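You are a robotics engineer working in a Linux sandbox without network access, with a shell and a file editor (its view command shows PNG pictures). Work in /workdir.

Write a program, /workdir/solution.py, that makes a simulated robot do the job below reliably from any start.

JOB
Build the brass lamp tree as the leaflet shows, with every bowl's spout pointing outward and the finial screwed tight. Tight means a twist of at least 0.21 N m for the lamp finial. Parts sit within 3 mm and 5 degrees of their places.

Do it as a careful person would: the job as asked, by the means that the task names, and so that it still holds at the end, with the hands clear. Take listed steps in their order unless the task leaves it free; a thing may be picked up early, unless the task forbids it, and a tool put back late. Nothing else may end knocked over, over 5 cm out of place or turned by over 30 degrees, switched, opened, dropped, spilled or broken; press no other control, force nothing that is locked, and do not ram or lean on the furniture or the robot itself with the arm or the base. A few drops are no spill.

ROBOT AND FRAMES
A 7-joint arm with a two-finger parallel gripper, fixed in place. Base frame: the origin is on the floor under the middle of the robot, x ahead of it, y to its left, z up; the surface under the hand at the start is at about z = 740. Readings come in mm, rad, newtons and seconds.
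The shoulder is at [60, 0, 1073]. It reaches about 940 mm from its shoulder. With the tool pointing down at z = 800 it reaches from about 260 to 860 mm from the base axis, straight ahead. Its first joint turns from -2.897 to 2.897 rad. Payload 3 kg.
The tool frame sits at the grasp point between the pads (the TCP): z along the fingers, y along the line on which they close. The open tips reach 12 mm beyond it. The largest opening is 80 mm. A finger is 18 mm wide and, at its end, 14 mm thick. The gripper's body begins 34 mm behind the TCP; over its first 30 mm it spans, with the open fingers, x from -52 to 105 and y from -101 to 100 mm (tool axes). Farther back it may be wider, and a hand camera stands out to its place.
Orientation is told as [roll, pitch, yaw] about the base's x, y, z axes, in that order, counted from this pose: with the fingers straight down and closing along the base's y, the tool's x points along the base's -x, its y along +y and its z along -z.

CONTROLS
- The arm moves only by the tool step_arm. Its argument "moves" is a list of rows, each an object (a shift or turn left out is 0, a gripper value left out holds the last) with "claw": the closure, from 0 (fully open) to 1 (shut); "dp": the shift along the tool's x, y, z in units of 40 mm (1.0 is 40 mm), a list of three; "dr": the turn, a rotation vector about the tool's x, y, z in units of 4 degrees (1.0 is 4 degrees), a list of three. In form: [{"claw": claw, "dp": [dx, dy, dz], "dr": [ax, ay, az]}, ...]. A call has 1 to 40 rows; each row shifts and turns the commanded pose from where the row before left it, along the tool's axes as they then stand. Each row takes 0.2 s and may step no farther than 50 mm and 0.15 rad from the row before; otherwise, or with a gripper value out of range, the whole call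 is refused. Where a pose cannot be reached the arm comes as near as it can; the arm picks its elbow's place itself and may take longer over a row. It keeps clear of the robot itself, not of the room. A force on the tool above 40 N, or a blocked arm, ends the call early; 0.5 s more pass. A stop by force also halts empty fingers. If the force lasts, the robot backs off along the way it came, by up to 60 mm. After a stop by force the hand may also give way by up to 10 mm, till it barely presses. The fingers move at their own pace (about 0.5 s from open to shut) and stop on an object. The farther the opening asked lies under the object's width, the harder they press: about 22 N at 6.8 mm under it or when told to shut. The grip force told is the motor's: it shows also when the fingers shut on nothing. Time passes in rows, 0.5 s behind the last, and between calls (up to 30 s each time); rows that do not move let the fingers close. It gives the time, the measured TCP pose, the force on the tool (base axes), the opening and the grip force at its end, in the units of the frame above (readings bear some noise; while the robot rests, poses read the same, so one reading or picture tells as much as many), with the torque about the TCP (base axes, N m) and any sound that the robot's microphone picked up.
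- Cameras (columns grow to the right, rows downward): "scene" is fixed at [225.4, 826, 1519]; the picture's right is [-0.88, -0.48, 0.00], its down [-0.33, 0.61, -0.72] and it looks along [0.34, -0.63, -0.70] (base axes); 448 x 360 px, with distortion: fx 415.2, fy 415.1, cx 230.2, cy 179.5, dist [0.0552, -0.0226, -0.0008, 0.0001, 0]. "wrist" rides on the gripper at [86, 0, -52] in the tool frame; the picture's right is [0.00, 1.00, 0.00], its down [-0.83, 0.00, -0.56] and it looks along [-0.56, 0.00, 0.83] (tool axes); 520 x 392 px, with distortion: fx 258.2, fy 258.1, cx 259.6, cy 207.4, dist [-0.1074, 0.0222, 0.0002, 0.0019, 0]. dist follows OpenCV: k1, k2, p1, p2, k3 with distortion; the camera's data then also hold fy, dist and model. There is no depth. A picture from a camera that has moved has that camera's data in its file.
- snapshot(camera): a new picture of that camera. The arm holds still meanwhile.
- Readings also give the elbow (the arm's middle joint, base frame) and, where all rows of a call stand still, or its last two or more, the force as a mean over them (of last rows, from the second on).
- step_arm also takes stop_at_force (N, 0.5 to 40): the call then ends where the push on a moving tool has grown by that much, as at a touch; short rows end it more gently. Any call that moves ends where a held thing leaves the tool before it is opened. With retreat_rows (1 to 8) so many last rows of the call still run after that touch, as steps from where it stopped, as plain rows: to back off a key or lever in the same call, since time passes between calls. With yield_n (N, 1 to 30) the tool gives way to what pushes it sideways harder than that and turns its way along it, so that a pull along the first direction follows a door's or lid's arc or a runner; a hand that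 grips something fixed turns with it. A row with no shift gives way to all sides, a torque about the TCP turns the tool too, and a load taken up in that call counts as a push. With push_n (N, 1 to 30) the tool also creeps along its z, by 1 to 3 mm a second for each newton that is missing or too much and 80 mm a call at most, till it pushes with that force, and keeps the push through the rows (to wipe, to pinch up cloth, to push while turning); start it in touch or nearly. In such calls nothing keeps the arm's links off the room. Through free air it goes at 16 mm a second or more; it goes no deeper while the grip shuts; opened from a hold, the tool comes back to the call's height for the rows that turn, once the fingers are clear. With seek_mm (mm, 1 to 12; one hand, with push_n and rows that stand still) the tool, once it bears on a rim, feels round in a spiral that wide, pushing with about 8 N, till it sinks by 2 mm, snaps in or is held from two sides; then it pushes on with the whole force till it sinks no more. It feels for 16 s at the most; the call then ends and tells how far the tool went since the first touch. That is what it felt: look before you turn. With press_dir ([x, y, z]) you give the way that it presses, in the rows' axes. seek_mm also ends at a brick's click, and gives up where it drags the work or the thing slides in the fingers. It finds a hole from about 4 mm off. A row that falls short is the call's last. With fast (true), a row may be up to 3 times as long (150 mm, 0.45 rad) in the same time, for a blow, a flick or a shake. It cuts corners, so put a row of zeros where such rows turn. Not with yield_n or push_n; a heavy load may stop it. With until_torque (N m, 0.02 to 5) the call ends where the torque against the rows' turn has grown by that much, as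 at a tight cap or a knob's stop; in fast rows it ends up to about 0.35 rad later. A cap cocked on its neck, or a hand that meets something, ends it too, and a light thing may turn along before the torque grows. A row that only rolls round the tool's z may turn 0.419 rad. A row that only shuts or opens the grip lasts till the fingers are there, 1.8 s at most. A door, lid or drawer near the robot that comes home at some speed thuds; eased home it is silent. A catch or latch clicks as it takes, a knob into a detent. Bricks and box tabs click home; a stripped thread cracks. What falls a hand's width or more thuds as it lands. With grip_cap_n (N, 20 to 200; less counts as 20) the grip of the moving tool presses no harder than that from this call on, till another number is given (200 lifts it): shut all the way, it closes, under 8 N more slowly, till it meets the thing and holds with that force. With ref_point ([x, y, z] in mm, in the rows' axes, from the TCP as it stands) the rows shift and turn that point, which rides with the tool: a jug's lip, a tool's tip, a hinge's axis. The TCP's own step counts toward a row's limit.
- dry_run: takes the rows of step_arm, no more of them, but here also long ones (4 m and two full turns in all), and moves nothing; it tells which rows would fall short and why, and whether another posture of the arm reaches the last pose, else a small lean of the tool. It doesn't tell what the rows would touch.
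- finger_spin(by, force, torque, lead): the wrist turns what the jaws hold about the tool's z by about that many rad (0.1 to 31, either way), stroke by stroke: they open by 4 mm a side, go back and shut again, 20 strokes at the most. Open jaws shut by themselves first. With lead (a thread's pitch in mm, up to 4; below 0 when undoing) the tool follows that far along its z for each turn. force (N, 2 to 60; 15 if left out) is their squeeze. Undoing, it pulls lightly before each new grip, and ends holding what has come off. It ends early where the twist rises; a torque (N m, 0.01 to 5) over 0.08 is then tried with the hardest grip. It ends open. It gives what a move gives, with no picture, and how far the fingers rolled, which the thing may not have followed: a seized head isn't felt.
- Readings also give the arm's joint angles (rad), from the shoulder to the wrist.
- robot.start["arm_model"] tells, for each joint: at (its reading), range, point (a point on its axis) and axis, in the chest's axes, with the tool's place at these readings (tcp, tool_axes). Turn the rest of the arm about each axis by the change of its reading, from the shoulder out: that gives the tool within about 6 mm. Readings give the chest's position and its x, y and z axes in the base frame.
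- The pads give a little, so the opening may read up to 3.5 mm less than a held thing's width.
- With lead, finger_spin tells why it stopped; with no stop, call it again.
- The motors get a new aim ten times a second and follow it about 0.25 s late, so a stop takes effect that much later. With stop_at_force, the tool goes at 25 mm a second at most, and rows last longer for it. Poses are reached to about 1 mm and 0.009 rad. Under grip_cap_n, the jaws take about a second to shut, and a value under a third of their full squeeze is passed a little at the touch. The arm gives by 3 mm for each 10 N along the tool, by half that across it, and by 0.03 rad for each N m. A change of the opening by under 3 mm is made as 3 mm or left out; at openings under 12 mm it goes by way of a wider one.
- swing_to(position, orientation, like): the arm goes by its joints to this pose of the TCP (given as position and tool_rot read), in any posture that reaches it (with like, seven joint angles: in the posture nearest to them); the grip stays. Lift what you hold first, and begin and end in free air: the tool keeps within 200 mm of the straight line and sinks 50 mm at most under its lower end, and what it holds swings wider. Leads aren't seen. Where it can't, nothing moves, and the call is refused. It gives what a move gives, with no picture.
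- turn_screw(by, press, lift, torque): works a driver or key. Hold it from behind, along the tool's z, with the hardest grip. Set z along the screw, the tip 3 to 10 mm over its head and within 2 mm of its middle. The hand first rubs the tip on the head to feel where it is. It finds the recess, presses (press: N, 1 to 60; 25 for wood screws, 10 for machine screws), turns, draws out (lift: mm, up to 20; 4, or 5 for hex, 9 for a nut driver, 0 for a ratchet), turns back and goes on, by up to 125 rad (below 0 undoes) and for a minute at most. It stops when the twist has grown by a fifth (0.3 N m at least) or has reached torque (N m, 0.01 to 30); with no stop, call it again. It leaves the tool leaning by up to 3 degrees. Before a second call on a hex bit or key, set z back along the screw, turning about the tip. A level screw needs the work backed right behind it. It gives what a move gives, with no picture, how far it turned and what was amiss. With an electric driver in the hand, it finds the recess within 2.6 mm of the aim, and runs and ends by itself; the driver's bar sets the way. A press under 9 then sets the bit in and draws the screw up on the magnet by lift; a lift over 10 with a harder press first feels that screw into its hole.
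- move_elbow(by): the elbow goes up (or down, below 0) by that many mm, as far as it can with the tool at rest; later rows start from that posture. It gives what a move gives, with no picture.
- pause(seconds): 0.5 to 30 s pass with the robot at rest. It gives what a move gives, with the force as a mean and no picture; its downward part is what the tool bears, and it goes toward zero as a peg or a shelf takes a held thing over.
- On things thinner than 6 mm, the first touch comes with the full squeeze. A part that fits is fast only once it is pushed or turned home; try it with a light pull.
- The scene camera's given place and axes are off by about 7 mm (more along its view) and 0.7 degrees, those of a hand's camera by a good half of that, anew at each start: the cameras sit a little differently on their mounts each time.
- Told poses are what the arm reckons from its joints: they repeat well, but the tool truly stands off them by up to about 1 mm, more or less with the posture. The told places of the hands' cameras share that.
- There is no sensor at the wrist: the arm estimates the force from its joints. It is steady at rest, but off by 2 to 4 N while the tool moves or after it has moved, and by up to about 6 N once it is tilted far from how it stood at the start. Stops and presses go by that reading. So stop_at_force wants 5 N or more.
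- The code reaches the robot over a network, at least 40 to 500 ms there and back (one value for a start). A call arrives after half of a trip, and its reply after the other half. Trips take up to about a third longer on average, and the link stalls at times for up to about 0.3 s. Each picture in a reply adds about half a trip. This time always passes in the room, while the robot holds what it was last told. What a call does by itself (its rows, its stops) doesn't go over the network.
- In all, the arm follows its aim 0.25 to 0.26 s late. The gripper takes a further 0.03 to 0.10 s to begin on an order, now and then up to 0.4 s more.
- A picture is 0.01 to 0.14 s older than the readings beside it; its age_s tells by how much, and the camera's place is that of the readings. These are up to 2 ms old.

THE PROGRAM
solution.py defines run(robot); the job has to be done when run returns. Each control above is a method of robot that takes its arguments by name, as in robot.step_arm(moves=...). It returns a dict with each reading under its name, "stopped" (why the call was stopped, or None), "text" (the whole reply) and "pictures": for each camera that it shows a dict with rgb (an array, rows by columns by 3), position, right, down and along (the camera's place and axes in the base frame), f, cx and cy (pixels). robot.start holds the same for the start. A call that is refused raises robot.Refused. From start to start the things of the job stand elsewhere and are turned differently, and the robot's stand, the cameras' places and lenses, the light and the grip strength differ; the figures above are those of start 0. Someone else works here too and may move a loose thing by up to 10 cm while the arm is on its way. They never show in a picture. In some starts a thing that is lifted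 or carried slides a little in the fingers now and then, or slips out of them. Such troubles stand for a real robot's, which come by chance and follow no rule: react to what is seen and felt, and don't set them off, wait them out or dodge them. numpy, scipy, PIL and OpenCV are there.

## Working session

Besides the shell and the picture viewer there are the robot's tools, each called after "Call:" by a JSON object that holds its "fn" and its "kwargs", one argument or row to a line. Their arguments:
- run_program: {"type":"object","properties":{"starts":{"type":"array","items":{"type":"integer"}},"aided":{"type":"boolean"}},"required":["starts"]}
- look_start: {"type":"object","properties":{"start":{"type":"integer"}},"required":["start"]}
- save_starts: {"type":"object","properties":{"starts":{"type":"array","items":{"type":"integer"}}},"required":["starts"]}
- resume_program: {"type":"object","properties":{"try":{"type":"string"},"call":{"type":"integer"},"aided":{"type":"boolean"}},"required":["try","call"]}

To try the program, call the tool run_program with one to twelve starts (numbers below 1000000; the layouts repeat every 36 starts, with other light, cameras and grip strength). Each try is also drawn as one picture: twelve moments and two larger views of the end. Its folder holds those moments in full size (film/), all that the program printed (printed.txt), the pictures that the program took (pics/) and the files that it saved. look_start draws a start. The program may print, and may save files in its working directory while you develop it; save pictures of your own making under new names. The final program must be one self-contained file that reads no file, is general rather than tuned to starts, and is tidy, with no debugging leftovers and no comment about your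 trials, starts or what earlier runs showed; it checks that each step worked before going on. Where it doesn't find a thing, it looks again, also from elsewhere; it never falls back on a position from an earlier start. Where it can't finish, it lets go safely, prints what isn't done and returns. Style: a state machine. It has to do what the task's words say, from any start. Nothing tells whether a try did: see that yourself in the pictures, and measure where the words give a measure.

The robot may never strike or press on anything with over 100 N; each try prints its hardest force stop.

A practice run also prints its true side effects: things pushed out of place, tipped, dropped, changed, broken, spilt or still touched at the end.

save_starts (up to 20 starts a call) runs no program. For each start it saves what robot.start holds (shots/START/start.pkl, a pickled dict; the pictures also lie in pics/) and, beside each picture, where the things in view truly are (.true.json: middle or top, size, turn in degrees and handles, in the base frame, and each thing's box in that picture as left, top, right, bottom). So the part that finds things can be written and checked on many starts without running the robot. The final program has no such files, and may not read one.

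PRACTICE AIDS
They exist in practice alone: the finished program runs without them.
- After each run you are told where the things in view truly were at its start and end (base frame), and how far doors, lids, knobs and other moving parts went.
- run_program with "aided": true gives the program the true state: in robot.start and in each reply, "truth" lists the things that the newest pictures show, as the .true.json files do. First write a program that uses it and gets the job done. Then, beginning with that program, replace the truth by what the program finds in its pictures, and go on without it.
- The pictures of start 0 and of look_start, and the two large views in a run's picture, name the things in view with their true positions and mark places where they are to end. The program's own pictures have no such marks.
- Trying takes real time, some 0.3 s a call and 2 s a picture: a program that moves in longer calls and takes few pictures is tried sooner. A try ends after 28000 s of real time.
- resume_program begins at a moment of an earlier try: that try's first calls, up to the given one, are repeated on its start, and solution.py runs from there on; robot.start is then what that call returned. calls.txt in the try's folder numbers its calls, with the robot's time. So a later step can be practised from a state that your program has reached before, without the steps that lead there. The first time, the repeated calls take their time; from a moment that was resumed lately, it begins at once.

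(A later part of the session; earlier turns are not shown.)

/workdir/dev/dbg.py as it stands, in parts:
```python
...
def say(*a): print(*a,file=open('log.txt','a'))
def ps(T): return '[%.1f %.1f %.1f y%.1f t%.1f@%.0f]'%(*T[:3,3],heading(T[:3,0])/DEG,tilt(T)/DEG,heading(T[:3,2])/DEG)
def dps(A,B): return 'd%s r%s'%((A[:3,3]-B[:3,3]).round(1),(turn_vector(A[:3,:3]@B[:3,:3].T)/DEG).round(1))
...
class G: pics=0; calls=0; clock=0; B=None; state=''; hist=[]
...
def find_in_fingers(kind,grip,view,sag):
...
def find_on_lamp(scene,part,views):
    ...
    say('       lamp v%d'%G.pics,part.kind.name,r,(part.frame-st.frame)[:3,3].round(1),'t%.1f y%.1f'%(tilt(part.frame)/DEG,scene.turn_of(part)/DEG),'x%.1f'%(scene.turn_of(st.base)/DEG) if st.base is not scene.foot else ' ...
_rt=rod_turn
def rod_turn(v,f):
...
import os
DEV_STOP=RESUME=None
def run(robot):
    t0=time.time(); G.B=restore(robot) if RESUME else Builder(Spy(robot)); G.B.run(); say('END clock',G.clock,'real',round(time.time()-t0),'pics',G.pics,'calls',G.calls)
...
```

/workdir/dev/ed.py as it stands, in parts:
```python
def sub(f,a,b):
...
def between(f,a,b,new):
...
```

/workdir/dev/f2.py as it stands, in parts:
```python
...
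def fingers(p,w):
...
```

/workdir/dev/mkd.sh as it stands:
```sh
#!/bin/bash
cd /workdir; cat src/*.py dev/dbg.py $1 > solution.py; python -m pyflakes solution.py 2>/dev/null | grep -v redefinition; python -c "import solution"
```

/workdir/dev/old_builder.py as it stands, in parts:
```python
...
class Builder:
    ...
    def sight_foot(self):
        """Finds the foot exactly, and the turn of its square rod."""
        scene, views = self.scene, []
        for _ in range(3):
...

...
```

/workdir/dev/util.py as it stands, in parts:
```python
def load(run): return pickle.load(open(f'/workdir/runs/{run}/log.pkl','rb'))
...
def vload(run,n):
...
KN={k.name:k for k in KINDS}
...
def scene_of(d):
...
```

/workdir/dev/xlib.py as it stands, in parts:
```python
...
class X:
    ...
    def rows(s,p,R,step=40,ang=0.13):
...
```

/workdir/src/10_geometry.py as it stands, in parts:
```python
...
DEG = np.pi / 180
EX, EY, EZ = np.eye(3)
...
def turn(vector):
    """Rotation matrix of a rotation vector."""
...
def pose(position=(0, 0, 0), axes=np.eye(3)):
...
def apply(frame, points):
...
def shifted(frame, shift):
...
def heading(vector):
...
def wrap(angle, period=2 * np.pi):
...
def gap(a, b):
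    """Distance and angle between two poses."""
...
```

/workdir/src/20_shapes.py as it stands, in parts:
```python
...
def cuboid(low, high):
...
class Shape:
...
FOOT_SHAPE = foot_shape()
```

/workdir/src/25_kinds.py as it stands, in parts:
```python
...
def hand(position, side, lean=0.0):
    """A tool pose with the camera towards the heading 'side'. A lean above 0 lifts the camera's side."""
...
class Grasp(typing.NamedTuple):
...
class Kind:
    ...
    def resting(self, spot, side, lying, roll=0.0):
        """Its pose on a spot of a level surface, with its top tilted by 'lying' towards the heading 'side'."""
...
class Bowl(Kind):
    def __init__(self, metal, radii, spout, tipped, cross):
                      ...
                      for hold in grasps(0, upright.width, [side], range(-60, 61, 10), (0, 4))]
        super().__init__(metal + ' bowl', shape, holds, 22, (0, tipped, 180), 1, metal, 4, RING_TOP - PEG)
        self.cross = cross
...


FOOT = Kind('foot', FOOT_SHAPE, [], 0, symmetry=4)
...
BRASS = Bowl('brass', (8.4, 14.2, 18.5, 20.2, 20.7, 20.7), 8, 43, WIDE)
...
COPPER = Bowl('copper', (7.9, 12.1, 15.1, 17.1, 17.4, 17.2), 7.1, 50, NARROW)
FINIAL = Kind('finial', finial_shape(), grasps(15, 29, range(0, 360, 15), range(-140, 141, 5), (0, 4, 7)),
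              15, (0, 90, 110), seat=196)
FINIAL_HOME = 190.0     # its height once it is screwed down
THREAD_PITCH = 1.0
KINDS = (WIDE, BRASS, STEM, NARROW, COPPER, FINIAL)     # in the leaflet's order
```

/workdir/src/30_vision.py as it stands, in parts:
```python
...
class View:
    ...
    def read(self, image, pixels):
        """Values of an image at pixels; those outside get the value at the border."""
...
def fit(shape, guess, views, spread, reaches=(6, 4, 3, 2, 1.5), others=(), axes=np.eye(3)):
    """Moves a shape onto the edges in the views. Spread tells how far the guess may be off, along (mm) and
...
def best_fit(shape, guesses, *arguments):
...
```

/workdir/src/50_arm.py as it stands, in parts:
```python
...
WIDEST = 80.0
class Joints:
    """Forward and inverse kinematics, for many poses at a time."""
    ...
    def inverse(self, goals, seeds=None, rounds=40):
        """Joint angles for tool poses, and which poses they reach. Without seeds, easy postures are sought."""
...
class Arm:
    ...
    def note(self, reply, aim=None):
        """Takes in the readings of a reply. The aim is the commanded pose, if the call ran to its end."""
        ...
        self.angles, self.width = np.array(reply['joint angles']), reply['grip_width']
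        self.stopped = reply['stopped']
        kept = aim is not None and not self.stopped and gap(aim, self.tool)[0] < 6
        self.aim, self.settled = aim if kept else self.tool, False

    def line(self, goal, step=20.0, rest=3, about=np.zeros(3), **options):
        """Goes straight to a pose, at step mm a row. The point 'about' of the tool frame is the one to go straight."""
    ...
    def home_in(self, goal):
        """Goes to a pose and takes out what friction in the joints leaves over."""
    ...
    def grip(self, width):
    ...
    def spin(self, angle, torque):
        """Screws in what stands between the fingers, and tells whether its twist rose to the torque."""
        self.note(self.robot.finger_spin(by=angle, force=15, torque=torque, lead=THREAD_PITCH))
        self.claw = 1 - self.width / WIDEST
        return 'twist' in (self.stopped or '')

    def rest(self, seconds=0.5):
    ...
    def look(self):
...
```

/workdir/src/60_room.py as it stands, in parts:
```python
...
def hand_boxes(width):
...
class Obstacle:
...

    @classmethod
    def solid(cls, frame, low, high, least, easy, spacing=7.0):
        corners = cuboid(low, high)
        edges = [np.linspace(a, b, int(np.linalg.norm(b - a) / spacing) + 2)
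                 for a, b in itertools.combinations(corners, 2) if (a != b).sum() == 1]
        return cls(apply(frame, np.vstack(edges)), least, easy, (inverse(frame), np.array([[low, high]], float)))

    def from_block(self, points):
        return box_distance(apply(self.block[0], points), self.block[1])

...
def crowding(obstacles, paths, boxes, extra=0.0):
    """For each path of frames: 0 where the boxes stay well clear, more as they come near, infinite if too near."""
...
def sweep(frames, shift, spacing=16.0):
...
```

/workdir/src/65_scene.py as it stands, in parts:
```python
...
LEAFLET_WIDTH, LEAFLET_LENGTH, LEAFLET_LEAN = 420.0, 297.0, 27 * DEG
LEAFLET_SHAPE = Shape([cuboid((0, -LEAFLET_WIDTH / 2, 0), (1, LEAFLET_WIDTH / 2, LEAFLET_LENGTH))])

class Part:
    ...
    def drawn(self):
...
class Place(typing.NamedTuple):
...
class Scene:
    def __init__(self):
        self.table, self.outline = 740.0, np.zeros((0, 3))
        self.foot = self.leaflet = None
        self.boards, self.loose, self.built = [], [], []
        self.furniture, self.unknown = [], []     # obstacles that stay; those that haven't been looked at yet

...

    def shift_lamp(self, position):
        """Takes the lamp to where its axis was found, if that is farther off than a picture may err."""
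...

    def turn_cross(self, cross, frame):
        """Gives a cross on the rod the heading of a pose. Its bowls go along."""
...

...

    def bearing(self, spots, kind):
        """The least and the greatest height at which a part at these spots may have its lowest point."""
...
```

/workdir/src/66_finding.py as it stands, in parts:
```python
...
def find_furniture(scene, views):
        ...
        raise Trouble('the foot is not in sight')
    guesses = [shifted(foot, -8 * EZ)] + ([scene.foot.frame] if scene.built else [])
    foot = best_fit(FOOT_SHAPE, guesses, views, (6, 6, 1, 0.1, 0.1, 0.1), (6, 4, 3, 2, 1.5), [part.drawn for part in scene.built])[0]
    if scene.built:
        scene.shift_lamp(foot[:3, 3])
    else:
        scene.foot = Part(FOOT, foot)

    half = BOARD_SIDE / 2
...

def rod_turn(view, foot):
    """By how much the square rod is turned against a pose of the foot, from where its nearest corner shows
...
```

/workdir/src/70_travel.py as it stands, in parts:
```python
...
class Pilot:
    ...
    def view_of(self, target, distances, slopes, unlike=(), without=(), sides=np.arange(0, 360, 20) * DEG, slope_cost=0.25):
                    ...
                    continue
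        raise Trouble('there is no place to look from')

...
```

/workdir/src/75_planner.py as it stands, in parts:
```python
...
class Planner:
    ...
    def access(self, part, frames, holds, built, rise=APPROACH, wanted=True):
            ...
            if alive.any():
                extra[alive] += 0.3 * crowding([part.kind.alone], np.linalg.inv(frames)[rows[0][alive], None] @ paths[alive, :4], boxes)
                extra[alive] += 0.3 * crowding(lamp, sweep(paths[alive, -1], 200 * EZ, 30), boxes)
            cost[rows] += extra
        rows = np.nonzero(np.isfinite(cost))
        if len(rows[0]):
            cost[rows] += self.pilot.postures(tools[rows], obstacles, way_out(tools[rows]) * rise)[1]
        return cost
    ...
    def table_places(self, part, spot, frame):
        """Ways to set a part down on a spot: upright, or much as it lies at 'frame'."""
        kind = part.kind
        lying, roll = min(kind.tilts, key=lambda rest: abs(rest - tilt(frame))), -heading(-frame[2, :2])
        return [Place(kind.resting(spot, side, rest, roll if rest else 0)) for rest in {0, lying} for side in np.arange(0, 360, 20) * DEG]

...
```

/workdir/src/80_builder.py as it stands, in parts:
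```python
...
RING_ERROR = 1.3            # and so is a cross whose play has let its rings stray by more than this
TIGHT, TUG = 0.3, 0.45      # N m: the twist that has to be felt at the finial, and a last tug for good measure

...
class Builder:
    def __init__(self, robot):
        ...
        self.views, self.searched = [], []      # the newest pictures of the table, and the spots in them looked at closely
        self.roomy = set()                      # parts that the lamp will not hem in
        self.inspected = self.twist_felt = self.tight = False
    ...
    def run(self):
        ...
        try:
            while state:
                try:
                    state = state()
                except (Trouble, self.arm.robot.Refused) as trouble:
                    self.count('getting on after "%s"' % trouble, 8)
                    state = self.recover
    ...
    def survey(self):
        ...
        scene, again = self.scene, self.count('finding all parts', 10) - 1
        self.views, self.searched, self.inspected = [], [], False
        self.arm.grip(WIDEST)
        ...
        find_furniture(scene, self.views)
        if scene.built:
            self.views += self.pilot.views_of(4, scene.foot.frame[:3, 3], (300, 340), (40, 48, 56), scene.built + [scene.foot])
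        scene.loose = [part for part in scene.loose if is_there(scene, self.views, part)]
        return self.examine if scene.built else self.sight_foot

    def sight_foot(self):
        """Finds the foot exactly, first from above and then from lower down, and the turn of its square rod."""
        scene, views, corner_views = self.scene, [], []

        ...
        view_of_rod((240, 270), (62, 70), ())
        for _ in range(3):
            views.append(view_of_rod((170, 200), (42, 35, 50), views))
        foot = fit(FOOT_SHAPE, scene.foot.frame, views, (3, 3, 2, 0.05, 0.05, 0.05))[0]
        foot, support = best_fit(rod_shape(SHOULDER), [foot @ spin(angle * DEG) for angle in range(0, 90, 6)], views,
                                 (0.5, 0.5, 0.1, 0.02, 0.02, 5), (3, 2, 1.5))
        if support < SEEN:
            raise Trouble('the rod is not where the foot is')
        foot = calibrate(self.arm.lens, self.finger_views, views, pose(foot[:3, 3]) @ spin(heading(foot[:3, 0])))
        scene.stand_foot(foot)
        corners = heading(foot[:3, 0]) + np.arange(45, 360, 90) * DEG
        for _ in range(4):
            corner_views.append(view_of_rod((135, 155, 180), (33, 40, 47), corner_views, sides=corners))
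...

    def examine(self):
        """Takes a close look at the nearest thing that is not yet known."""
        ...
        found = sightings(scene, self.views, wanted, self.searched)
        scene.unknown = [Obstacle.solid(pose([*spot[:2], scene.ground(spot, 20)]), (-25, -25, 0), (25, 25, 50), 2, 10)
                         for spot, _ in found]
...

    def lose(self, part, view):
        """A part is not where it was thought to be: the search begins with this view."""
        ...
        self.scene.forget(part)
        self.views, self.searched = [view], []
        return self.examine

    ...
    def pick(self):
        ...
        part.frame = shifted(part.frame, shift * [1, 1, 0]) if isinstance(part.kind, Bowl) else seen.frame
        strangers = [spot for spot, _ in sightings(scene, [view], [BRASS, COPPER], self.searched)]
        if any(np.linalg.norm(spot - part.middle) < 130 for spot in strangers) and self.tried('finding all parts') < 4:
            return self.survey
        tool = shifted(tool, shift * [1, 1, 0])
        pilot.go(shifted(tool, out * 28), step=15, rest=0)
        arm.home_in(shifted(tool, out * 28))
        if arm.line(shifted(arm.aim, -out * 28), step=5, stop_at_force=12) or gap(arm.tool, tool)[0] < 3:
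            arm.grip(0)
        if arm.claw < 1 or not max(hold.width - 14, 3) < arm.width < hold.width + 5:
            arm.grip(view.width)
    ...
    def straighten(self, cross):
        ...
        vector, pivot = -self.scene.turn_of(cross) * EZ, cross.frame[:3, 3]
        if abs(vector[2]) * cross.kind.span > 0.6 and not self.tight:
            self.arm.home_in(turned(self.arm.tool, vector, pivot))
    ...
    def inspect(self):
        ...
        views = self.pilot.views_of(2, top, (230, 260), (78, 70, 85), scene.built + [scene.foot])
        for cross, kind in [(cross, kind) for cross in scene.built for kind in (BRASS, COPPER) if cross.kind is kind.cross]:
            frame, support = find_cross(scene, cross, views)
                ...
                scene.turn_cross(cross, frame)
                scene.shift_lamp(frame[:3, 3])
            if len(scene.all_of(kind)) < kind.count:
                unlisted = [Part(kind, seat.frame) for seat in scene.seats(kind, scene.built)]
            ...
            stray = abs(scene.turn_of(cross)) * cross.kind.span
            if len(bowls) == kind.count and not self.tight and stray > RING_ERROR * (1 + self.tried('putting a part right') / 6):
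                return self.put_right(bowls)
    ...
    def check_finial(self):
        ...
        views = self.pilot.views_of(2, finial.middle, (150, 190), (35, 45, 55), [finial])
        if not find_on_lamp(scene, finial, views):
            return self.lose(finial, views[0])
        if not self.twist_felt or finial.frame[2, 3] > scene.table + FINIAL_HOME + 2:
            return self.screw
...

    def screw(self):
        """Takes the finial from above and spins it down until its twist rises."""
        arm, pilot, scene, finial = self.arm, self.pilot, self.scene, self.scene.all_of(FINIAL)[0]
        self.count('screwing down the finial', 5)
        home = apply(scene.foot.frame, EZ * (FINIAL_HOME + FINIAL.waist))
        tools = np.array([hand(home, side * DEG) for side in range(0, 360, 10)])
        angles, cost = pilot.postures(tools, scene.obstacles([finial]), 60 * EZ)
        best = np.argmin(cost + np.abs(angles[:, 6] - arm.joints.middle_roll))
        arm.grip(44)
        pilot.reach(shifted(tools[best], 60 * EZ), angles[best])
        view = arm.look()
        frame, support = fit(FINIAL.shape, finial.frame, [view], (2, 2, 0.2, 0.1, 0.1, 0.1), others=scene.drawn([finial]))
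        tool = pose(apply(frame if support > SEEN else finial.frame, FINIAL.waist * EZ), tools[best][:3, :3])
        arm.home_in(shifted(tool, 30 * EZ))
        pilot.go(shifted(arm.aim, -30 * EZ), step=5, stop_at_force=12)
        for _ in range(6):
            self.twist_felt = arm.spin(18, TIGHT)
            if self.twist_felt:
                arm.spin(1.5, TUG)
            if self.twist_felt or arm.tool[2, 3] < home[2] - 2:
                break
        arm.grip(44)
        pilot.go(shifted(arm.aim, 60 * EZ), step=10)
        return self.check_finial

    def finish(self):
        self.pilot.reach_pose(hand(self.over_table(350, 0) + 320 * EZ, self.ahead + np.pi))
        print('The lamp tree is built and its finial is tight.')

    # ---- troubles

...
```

```bash
cd /workdir; cat dev/ed.py dev/lib.py; cat > /tmp/e1.py <<'E'
exec(open('dev/ed.py').read())
sub('65',"LEAFLET_SHAPE = Shape([cuboid((0, -LEAFLET_WIDTH / 2, 0), (1, LEAFLET_WIDTH / 2, LEAFLET_LENGTH))])",
"""LEAFLET_SHAPE = Shape([(cuboid((0, -0.5, 0), (1, -0.3, 0.25)) + [0, across, up]) * [1, LEAFLET_WIDTH, LEAFLET_LENGTH]
                       for across in np.arange(5) / 5 for up in np.arange(4) / 4])     # in tiles, as some may lie behind a camera""")
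sub('25',"(0, tipped, 180), 1, metal","(0, tipped, 88, 180), 1, metal")
sub('75',"""                extra[alive] += 0.3 * crowding([part.kind.alone], np.linalg.inv(frames)[rows[0][alive], None] @ paths[alive, :4], boxes)
                extra[alive] += 0.3 * crowding(lamp, sweep(paths[alive, -1], 200 * EZ, 30), boxes)
""","""                extra[alive] += 0.3 * crowding(lamp, sweep(paths[alive, -1], 200 * EZ, 30), boxes)
            if alive.any() and part is not self.pilot.held:
                past_part = np.linalg.inv(frames)[rows[0][alive], None] @ paths[alive, :4]
                extra[alive] += 0.3 * crowding([part.kind.alone], past_part, boxes)
""")
sub('75','''        """Ways to set a part down on a spot: upright, or much as it lies at 'frame'."""
''','''        """Ways to set a part down on a spot: much as it lies at 'frame', or more upright."""
''')
sub('75',"""        return [Place(kind.resting(spot, side, rest, roll if rest else 0)) for rest in {0, lying} for side in np.arange(0, 360, 20) * DEG]""",
"""        return [Place(kind.resting(spot, side * DEG, rest, roll if rest else 0))
                for rest in kind.tilts[kind.tilts <= lying] for side in range(0, 360, 20)]""")
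between('65','    def shift_lamp','    def turn_cross','''    def move_lamp(self, frame):
        """Gives the foot another pose. The parts on it go along."""
        motion = frame @ inverse(self.foot.frame)
        for part in [self.foot, *self.built]:
            part.frame = motion @ part.frame

''')
sub('65',"""        self.foot = self.leaflet = None
""","""        self.foot = self.leaflet = None
        self.clamped = False                      # whether the finial holds the crosses fast
""")
sub('66',"""    guesses = [shifted(foot, -8 * EZ)] + ([scene.foot.frame] if scene.built else [])
    foot = best_fit(FOOT_SHAPE, guesses, views, (6, 6, 1, 0.1, 0.1, 0.1), (6, 4, 3, 2, 1.5), [part.drawn for part in scene.built])[0]
    if scene.built:
        scene.shift_lamp(foot[:3, 3])
    else:
        scene.foot = Part(FOOT, foot)
""","""    if scene.built:
        find_lamp(scene, views, [foot[:3, 3]])
    else:
        scene.foot = Part(FOOT, fit(FOOT_SHAPE, shifted(foot, -8 * EZ), views, (6, 6, 1, 0.1, 0.1, 0.1))[0])
""")
sub('66',"def rod_turn(view, foot):",'''def find_lamp(scene, views, spots=()):
    """Follows the lamp if it has been shifted or turned as a whole, by more than a picture may err or a loose
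    cross may turn. Spots are other places where it may stand."""
    foot = scene.foot.frame
    shape = Shape([apply(inverse(foot) @ part.frame, part.kind.shape.points[piece])
                   for part in [scene.foot, *scene.built] for piece in part.kind.shape.pieces])
    frame, support = fit(shape, foot, views, (3, 3, 0.1, 0.02, 0.02, 3), (8, 6, 4, 3, 2, 1.5))
    if support < 0.4:
        guesses = [pose([*spot[:2], scene.table], foot[:3, :3]) @ spin(angle * DEG)
                   for spot in [foot[:3, 3], *spots] for angle in range(-40, 41, 10)]
        moved, better = best_fit(shape, guesses, views, (10, 10, 0.1, 0.02, 0.02, 6), (20, 16, 12, 8, 6, 4, 3, 2, 1.5))
        if better > support + 0.1:
            frame, support = moved, better
    shift, angle = (frame - foot)[:3, 3] * [1, 1, 0], wrap(heading(frame[:3, 0]) - heading(foot[:3, 0]))
    if support > SEEN:
        scene.move_lamp(shifted(foot, shift * (np.linalg.norm(shift) > 2)) @ spin(angle * (scene.clamped or abs(angle) > 7 * DEG)))
    return support


def rod_turn(view, foot):''')
E
python /tmp/e1.py; cd dev; cat > k13.py <<'E'
from lib import *
import time
for a in sys.argv[1:]:
    run,ns=a.rsplit(':',1); ns=list(map(int,ns.split('-'))); vs=[vload(run,n) for n in range(ns[0],ns[-1]+1)]; sc=scene_of(vs[0].d['scene']); sc.clamped=True
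    f0=sc.foot.frame; t=time.time(); s=find_lamp(sc,vs); tr=[x for v in vs for x in v.d['truth'] if x['name']=='lamp tree foot'][0]
    print(a,len(sc.built),'s%.2f'%s,dps(sc.foot.frame,f0),ps(sc.foot.frame),tr['centre'][:2],tr['yaw'],'%.1fs'%(time.time()-t))
E
python k13.py 026_start6:162 026_start6:160-161 026_start6:163-164 026_start6:165 026_start6:166-167 026_start6:180-181 026_start6:200-206 026_start0:209 026_start0:210-211 026_start9:279-285 026_start9:276-277 026_start10:132-138 026_start10:139-142 026_start0:91-92 026_start9:91-97 026_start21:113-114
```

```text
def sub(f,a,b):
    import glob
    f=glob.glob('/workdir/src/%s*'%f)[0] if f[0].isdigit() else f
    s=open(f).read(); assert s.count(a)==1,(f,a[:60],s.count(a)); open(f,'w').write(s.replace(a,b))
def between(f,a,b,new):
    import glob
    f=glob.glob('/workdir/src/%s*'%f)[0] if f[0].isdigit() else f
    s=open(f).read(); assert s.count(a)==1,(f,a,s.count(a)); i=s.index(a); j=s.index(b,i+len(a)); open(f,'w').write(s[:i]+new+s[j:])
import glob,pickle,json,sys,time,os
for _f in sorted(glob.glob('/workdir/src/*.py')): exec(compile(open(_f).read(),_f,'exec'))
np.set_printoptions(suppress=True,linewidth=200)
exec(open('/workdir/dev/util.py').read())
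026_start6:162 12 s0.71 d[0. 0. 0.] r[0.  0.  0.2] [630.6 134.1 739.7 yaw 48.3 tilt 0.0@0] [630.0, 134.0] 138.0 0.2s
026_start6:160-161 12 s0.67 d[0. 0. 0.] r[0.  0.  0.1] [630.6 134.1 739.7 yaw 48.2 tilt 0.0@0] [630.0, 134.0] 138.0 0.3s
026_start6:163-164 12 s0.61 d[9. 5. 0.] r[  0.   0. -11.] [639.6 139.1 739.7 yaw 37.1 tilt 0.0@0] [639.0, 140.0] 127.0 3.2s
026_start6:165 12 s0.58 d[9.1 4.9 0. ] r[  0.    0.  -11.1] [639.6 139.0 739.7 yaw 37.0 tilt 0.0@0] [639.0, 140.0] 127.0 1.8s
026_start6:166-167 12 s0.62 d[9.2 5.8 0. ] r[  0.    0.  -21.4] [639.8 139.9 739.7 yaw 26.7 tilt 0.0@0] [639.0, 140.0] 117.0 5.9s
026_start6:180-181 11 s0.62 d[9.3 5.8 0. ] r[  0.    0.  -21.1] [639.9 139.9 739.7 yaw 27.0 tilt 0.0@0] [639.0, 140.0] 117.0 4.5s
026_start6:200-206 10 s0.60 d[9.1 5.2 0. ] r[  0.    0.  -21.4] [639.7 139.3 739.7 yaw 26.6 tilt 0.0@0] [639.0, 140.0] 117.0 7.3s
026_start0:209 12 s0.50 d[-0. -0.  0.] r[ 0.   0.  -0.3] [730.6 121.1 739.8 yaw -5.4 tilt 0.0@0] [732.0, 121.0] 177.0 0.1s
026_start0:210-211 12 s0.45 d[0. 0. 0.] r[ 0.   0.  -4.2] [730.6 121.1 739.8 yaw -9.3 tilt 0.0@0] [731.0, 120.0] 173.0 0.2s
026_start9:279-285 11 s0.56 d[-0.  0.  0.] r[0.  0.  0.4] [569.0 80.2 739.5 yaw 6.3 tilt 0.0@0] [569.0, 81.0] -175.0 0.5s
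026_start9:276-277 11 s0.57 d[0. 0. 0.] r[0.  0.  0.4] [569.0 80.2 739.5 yaw 6.2 tilt 0.0@0] [569.0, 81.0] -175.0 0.2s
026_start10:132-138 7 s0.61 d[0. 0. 0.] r[0. 0. 0.] [611.8 -5.6 739.3 yaw 0.2 tilt 0.0@0] [612.0, -6.0] -180.0 0.7s
026_start10:139-142 7 s0.65 d[0. 0. 0.] r[0. 0. 0.] [611.8 -5.6 739.3 yaw 0.1 tilt 0.0@0] [612.0, -6.0] -180.0 0.4s
026_start0:91-92 5 s0.55 d[-0.  0.  0.] r[ 0.   0.  -0.6] [730.6 121.1 739.8 yaw -5.7 tilt 0.0@0] [732.0, 121.0] 177.0 0.1s
026_start9:91-97 6 s0.63 d[-0.  0.  0.] r[ 0.   0.  -0.1] [569.0 80.2 739.5 yaw 5.8 tilt 0.0@0] [569.0, 81.0] -175.0 0.5s
026_start21:113-114 12 s0.54 d[0. 0. 0.] r[ 0.   0.  -1.8] [659.6 33.2 739.1 yaw 66.1 tilt 0.0@0] [659.0, 32.0] 156.0 0.3s
```

```bash
cd /workdir; cat > /tmp/e2.py <<'E'
exec(open('dev/ed.py').read())
sub('50','''        """Screws in what stands between the fingers, and tells whether its twist rose to the torque."""
        self.note(self.robot.finger_spin(by=angle, force=15, torque=torque, lead=THREAD_PITCH))
        self.claw = 1 - self.width / WIDEST
        return 'twist' in (self.stopped or '')
''','''        """Screws in what stands between the fingers. Tells how far they rolled, and whether the twist rose to the torque."""
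        reply = self.robot.finger_spin(by=angle, force=15, torque=torque, lead=THREAD_PITCH)
        self.note(reply)
        self.claw = 1 - self.width / WIDEST
        twisted = 'twist' in (self.stopped or '')
        if self.stopped and not twisted:
            raise Trouble('the fingers were stopped at the finial')
        return reply.get('fingers rolled', 0), twisted
''')
sub('50',"""        self.stopped = reply['stopped']
""","""        self.stopped, self.clock = reply['stopped'], reply['clock']
""")
sub('60',"""    def from_block(self, points):""","""    @classmethod
    def unknown(cls, spot):
        \"\"\"Something that stands on a spot and has not been looked at yet.\"\"\"
        return cls.solid(pose(spot), (-25, -25, 0), (25, 25, 50), 2, 10)

    def from_block(self, points):""")
sub('65',"""    def bearing(self, spots, kind):""","""    def blocks(self, sightings):
        return [Obstacle.unknown([*spot[:2], self.ground(spot, 20)]) for spot, _ in sightings]

    def bearing(self, spots, kind):""")
sub('60',"""    @classmethod
    def unknown(cls, spot):
        \"\"\"Something that stands on a spot and has not been looked at yet.\"\"\"
        return cls.solid(pose(spot), (-25, -25, 0), (25, 25, 50), 2, 10)

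""","")
sub('65',"""    def blocks(self, sightings):
        return [Obstacle.unknown([*spot[:2], self.ground(spot, 20)]) for spot, _ in sightings]
""","""    def blocks(self, found):
        \"\"\"Obstacles for things that have been sighted but not looked at yet.\"\"\"
        return [Obstacle.solid(pose([*spot[:2], self.ground(spot, 20)]), (-25, -25, 0), (25, 25, 50), 2, 10) for spot, _ in found]
""")
sub('80',"TIGHT, TUG = 0.3, 0.45      # N m: the twist that has to be felt at the finial, and a last tug for good measure",
"""TIGHT, TUG = 0.26, 0.4      # N m: the twist that has to be felt at the finial, and that of two tugs for good measure
SHORT_SPIN = 1.5            # rad; longer spins on a finial that is home would walk the lamp out of the fingers
TIME_LIMIT = 5400.0         # s""")
sub('80',"""            while state:
                try:
""","""            while state:
                if self.arm.clock > TIME_LIMIT:
                    raise GiveUp('as it takes too long')
                try:
""")
between('80',"        corners = heading(foot[:3, 0]) + np.arange(45, 360, 90) * DEG","    def examine",'''        for _ in range(3):
            corners, views = heading(scene.foot.frame[:3, 0]) + np.arange(45, 360, 90) * DEG, []
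            for _ in corners:
                views.append(view_of_rod((135, 155, 180), (33, 40, 47), views, sides=corners))
            angle = np.median([rod_turn(view, scene.foot.frame) for view in views])
            scene.foot.frame = scene.foot.frame @ spin(angle)
            if abs(angle) < 2 * DEG:
                break
        return self.examine

''')
sub('80',"scene, views, corner_views = self.scene, [], []","scene, views = self.scene, []")
sub('80',"""        foot = calibrate(self.arm.lens, self.finger_views, views, pose(foot[:3, 3]) @ spin(heading(foot[:3, 0])))
        scene.stand_foot(foot)
""","""        scene.stand_foot(calibrate(self.arm.lens, self.finger_views, views, pose(foot[:3, 3]) @ spin(heading(foot[:3, 0]))))
""")
between('80',"        scene.unknown = [Obstacle.solid","    def lose",'''        scene.unknown = scene.blocks(found)
        if not found or self.misses > 8:
            return self.survey if wanted and self.tried('finding all parts') < 3 else self.choose
        spot, kinds = min(found, key=lambda sighting: np.linalg.norm(sighting[0] - self.arm.tool[:3, 3]))
        distances = (210, 260) if isinstance(kinds[0], Cross) else (150, 190, 240)
        self.searched.append(spot)
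        self.arm.grip(WIDEST)
        part = None
        with contextlib.suppress(Unreachable):
            views = [self.pilot.view_of(spot, distances, (75, 85, 62, 50))]
            for slopes in (45, 55, 38, 70), (38, 45, 55, 70):
                views.append(self.pilot.view_of(spot, distances, slopes, views))
                part, sure = identify(scene, views, spot, kinds)
                if sure:
                    break
        if part:
            scene.loose.append(part)
        self.misses += not part
        return self.examine

''')
sub('70',"raise Trouble('there is no place to look from')","raise Unreachable('there is no place to look from')")
sub('80',"""        self.roomy = set() ""","""        self.misses = 0                         # how many of those spots held no part
        self.roomy = set() """)
sub('80',"self.views, self.searched, self.inspected = [], [], False","self.views, self.searched, self.misses, self.inspected = [], [], 0, False")
sub('80',"self.views, self.searched = [view], []\n        return self.examine","self.views, self.searched, self.misses = [view], [], 0\n        return self.examine")
between('80',"        strangers = [spot","        pilot.go(shifted(tool, out * 28), step=15",'''        tool = shifted(tool, shift * [1, 1, 0])
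        strays = scene.blocks(sightings(scene, [view], [BRASS, COPPER], self.searched))
        if np.isinf(crowding(strays, sweep([tool], out * APPROACH), hand_boxes(arm.width))[0]) and not self.tried('finding strays'):
            self.count('finding strays', 1)
            return self.survey
''')
sub('80',"if abs(vector[2]) * cross.kind.span > 0.6 and not self.tight:","if abs(vector[2]) * cross.kind.span > 0.6 and not self.scene.clamped:")
sub('80',"""        for cross, kind in [(cross""","""        find_lamp(scene, views)
        for cross, kind in [(cross""")
sub('80',"""                scene.shift_lamp(frame[:3, 3])
""","")
sub('80',"len(bowls) == kind.count and not self.tight and stray","len(bowls) == kind.count and not scene.clamped and stray")
sub('80',"""        if not find_on_lamp(scene, finial, views):
            return self.lose(finial, views[0])
        if not self.twist_felt or finial.frame[2, 3] > scene.table + FINIAL_HOME + 2:""","""        find_lamp(scene, views)
        if not find_on_lamp(scene, finial, views):
            return self.lose(finial, views[0])
        if not self.twist_felt or finial.frame[2, 3] > scene.table + FINIAL_HOME + 1.5:""")
between('80',"    def screw","    def finish",'''    def screw(self):
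        """Takes the finial from above, with the palm just clear of its tip, spins it down and twists it tight."""
        arm, pilot, scene, finial = self.arm, self.pilot, self.scene, self.scene.all_of(FINIAL)[0]
        self.count('screwing down the finial', 6)
        turns = min(round((finial.frame[2, 3] - scene.table - FINIAL_HOME) / THREAD_PITCH), FINIAL_TURNS)
        tools = np.array([hand(apply(finial.frame, 20 * EZ), side * DEG) for side in range(0, 360, 10)])
        angles, cost = pilot.postures(tools, scene.obstacles([finial]), 55 * EZ)
        best = np.argmin(cost + np.abs(angles[:, 6] - arm.joints.middle_roll))
        arm.grip(44)
        pilot.reach(shifted(tools[best], 55 * EZ), angles[best])
        view = arm.look()
        find_lamp(scene, [view])
        frame, support = fit(FINIAL.shape, finial.frame, [view], (2, 2, 0.2, 0.1, 0.1, 0.1), others=scene.drawn([finial]))
        tool = pose(apply(frame if support > SEEN else finial.frame, 20 * EZ), tools[best][:3, :3])
        arm.home_in(shifted(tool, 25 * EZ))
        if not arm.line(shifted(arm.aim, -25 * EZ), step=5, stop_at_force=12) and gap(arm.tool, tool)[0] > 4:
            raise Trouble('the fingers do not get round the finial')
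        scene.clamped, self.twist_felt, left = True, False, 2 * np.pi * turns
        for _ in range(5):
            if left > SHORT_SPIN / 2:
                left -= arm.spin(min(left, 13), TUG)[0]
        if any(arm.spin(SHORT_SPIN, TIGHT)[1] for _ in range(5)):
            arm.spin(SHORT_SPIN, TUG)
            arm.spin(SHORT_SPIN, TUG)
            self.twist_felt = True
        arm.grip(44)
        pilot.go(shifted(arm.aim, 55 * EZ), step=10)
        return self.check_finial

''')
sub('25',"""FINIAL_HOME = 190.0     # its height once it is screwed down
THREAD_PITCH = 1.0
""","""THREAD_PITCH, FINIAL_TURNS = 1.0, 6
FINIAL_HOME = FINIAL.seat - FINIAL_TURNS * THREAD_PITCH     # its height once it is screwed down
""")
s=open('dev/dbg.py').read()
s=s.replace("_rt=rod_turn","""_fl=find_lamp
def find_lamp(scene,views,spots=()):
    f=scene.foot.frame; r=_fl(scene,views,spots); say('       whole v%d'%G.pics,dps(scene.foot.frame,f),'s%.2f'%r); return r
_rt=rod_turn""").replace("DEV_STOP=RESUME=None","RESUME=None\nDEV_STOP=lambda s,name: G.clock>3300")
open('dev/dbg.py','w').write(s)
E
python /tmp/e2.py; dev/mkd.sh; python - <<'E'
import pickle
d=pickle.load(open('/workdir/runs/026_start6/v001.pkl','rb'))['scene']['start']; print([k for k in d])
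E
cd dev; cat > k14.py <<'E'
from lib import *
run='026_start10'; vs=[vload(run,n) for n in (173,174,175)]; d=vs[0].d['scene']; sc=scene_of(d)
t=time.time(); p,sure=identify(sc,vs[:2],np.array([355,372,758.]),[COPPER]); print(ps(p.frame),p.support,sure,time.time()-t)
class A: pass
a=A(); a.joints=Joints(d['start']); a.width=80; pil=Pilot(a,sc); pl=Planner(pil); sc.loose.append(p)
t=time.time(); m=pl.next_move(p); print(m and (m.cost,m.hold.width,m.hold.cost,bool(m.places[0].base),ps(p.frame@m.hold.tool)),time.time()-t)
for roll in range(0,360,45):
  for side in (0,90,180,270):
    p.frame=COPPER.resting(np.array([355,372,sc.table]),side*DEG,88*DEG,roll*DEG); m=pl.next_move(p); print(roll,side,m and ('%.1f'%m.cost,bool(m.places[0].base)),end=';')
# the failed carries
for run,n in (('026_start2',114),('026_start9',240),('026_start1',102),('026_start10',69)):
    v=vload(run,n); d=v.d['scene']; sc=scene_of(d); k=KN[v.d['held'][0]]; grip=v.d['held'][1]; T,s=find_in_fingers(k,grip,v,0.7); grip=inverse(v.tool)@T
    a.joints=Joints(d['start']); pil=Pilot(a,sc); pl=Planner(pil); pil.held=part=Part(k,T); hold=Grasp(inverse(grip),v.width+1,0)
    sp=sc.free_spots(part,a.joints.shoulder); print('\n',run,k.name,'table',pl.placing(part,pl.table_places(part,sp[0],T),[hold],sc.built)[0].min(),end=' ')
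    if sc.next_kind() is k: print('lamp',pl.placing(part,pl.targets(k,sc.built),[hold],sc.built)[0].min())
E
python k14.py
```

```text
['stopped', 'text', 'clock', 'position', 'tool_rot', 'wrist_force', 'ft_torque', 'grip_width', 'gripper_force', 'joint angles', 'elbow', 'chest position', 'chest axes', 'arm_model']
[355.0 384.8 755.2 yaw 158.7 tilt 86.3@-98] 0.6420489818564172 True 5.1323463916778564
(np.float64(2.8823357395159555), np.float64(36.0), np.float64(1.1052163206236942), True, '[352.0 361.3 760.2 yaw 79.4 tilt 153.3@92]') 0.7307436466217041
0 0 ('4.7', True);0 90 ('4.7', True);0 180 ('5.0', True);0 270 ('5.2', True);45 0 ('8.0', False);45 90 ('7.9', False);45 180 ('8.2', False);45 270 ('8.5', False);90 0 ('6.6', True);90 90 ('6.6', True);90 180 ('7.0', True);90 270 ('7.1', True);135 0 ('2.7', True);135 90 ('2.7', True);135 180 ('3.0', True);135 270 ('3.1', True);180 0 ('1.5', True);180 90 ('1.5', True);180 180 ('1.9', True);180 270 ('2.0', True);225 0 ('2.7', True);225 90 ('2.7', True);225 180 ('3.0', True);225 270 ('3.2', True);270 0 ('6.6', True);270 90 ('6.6', True);270 180 ('6.9', True);270 270 ('7.1', True);315 0 ('7.9', False);315 90 ('7.9', False);315 180 ('8.3', False);315 270 ('8.3', False);
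 026_start2 copper bowl table 0.05750846011652653 lamp 0.25099284944336375

 026_start9 copper bowl table 0.00224295598726237 lamp 0.21758925996263642

 026_start1 stem table 0.0911465916784692 
 026_start10 brass bowl table 0.41007972922120356 
```

```bash
cd /workdir; dev/mkd.sh
```

```text
(no output)
```

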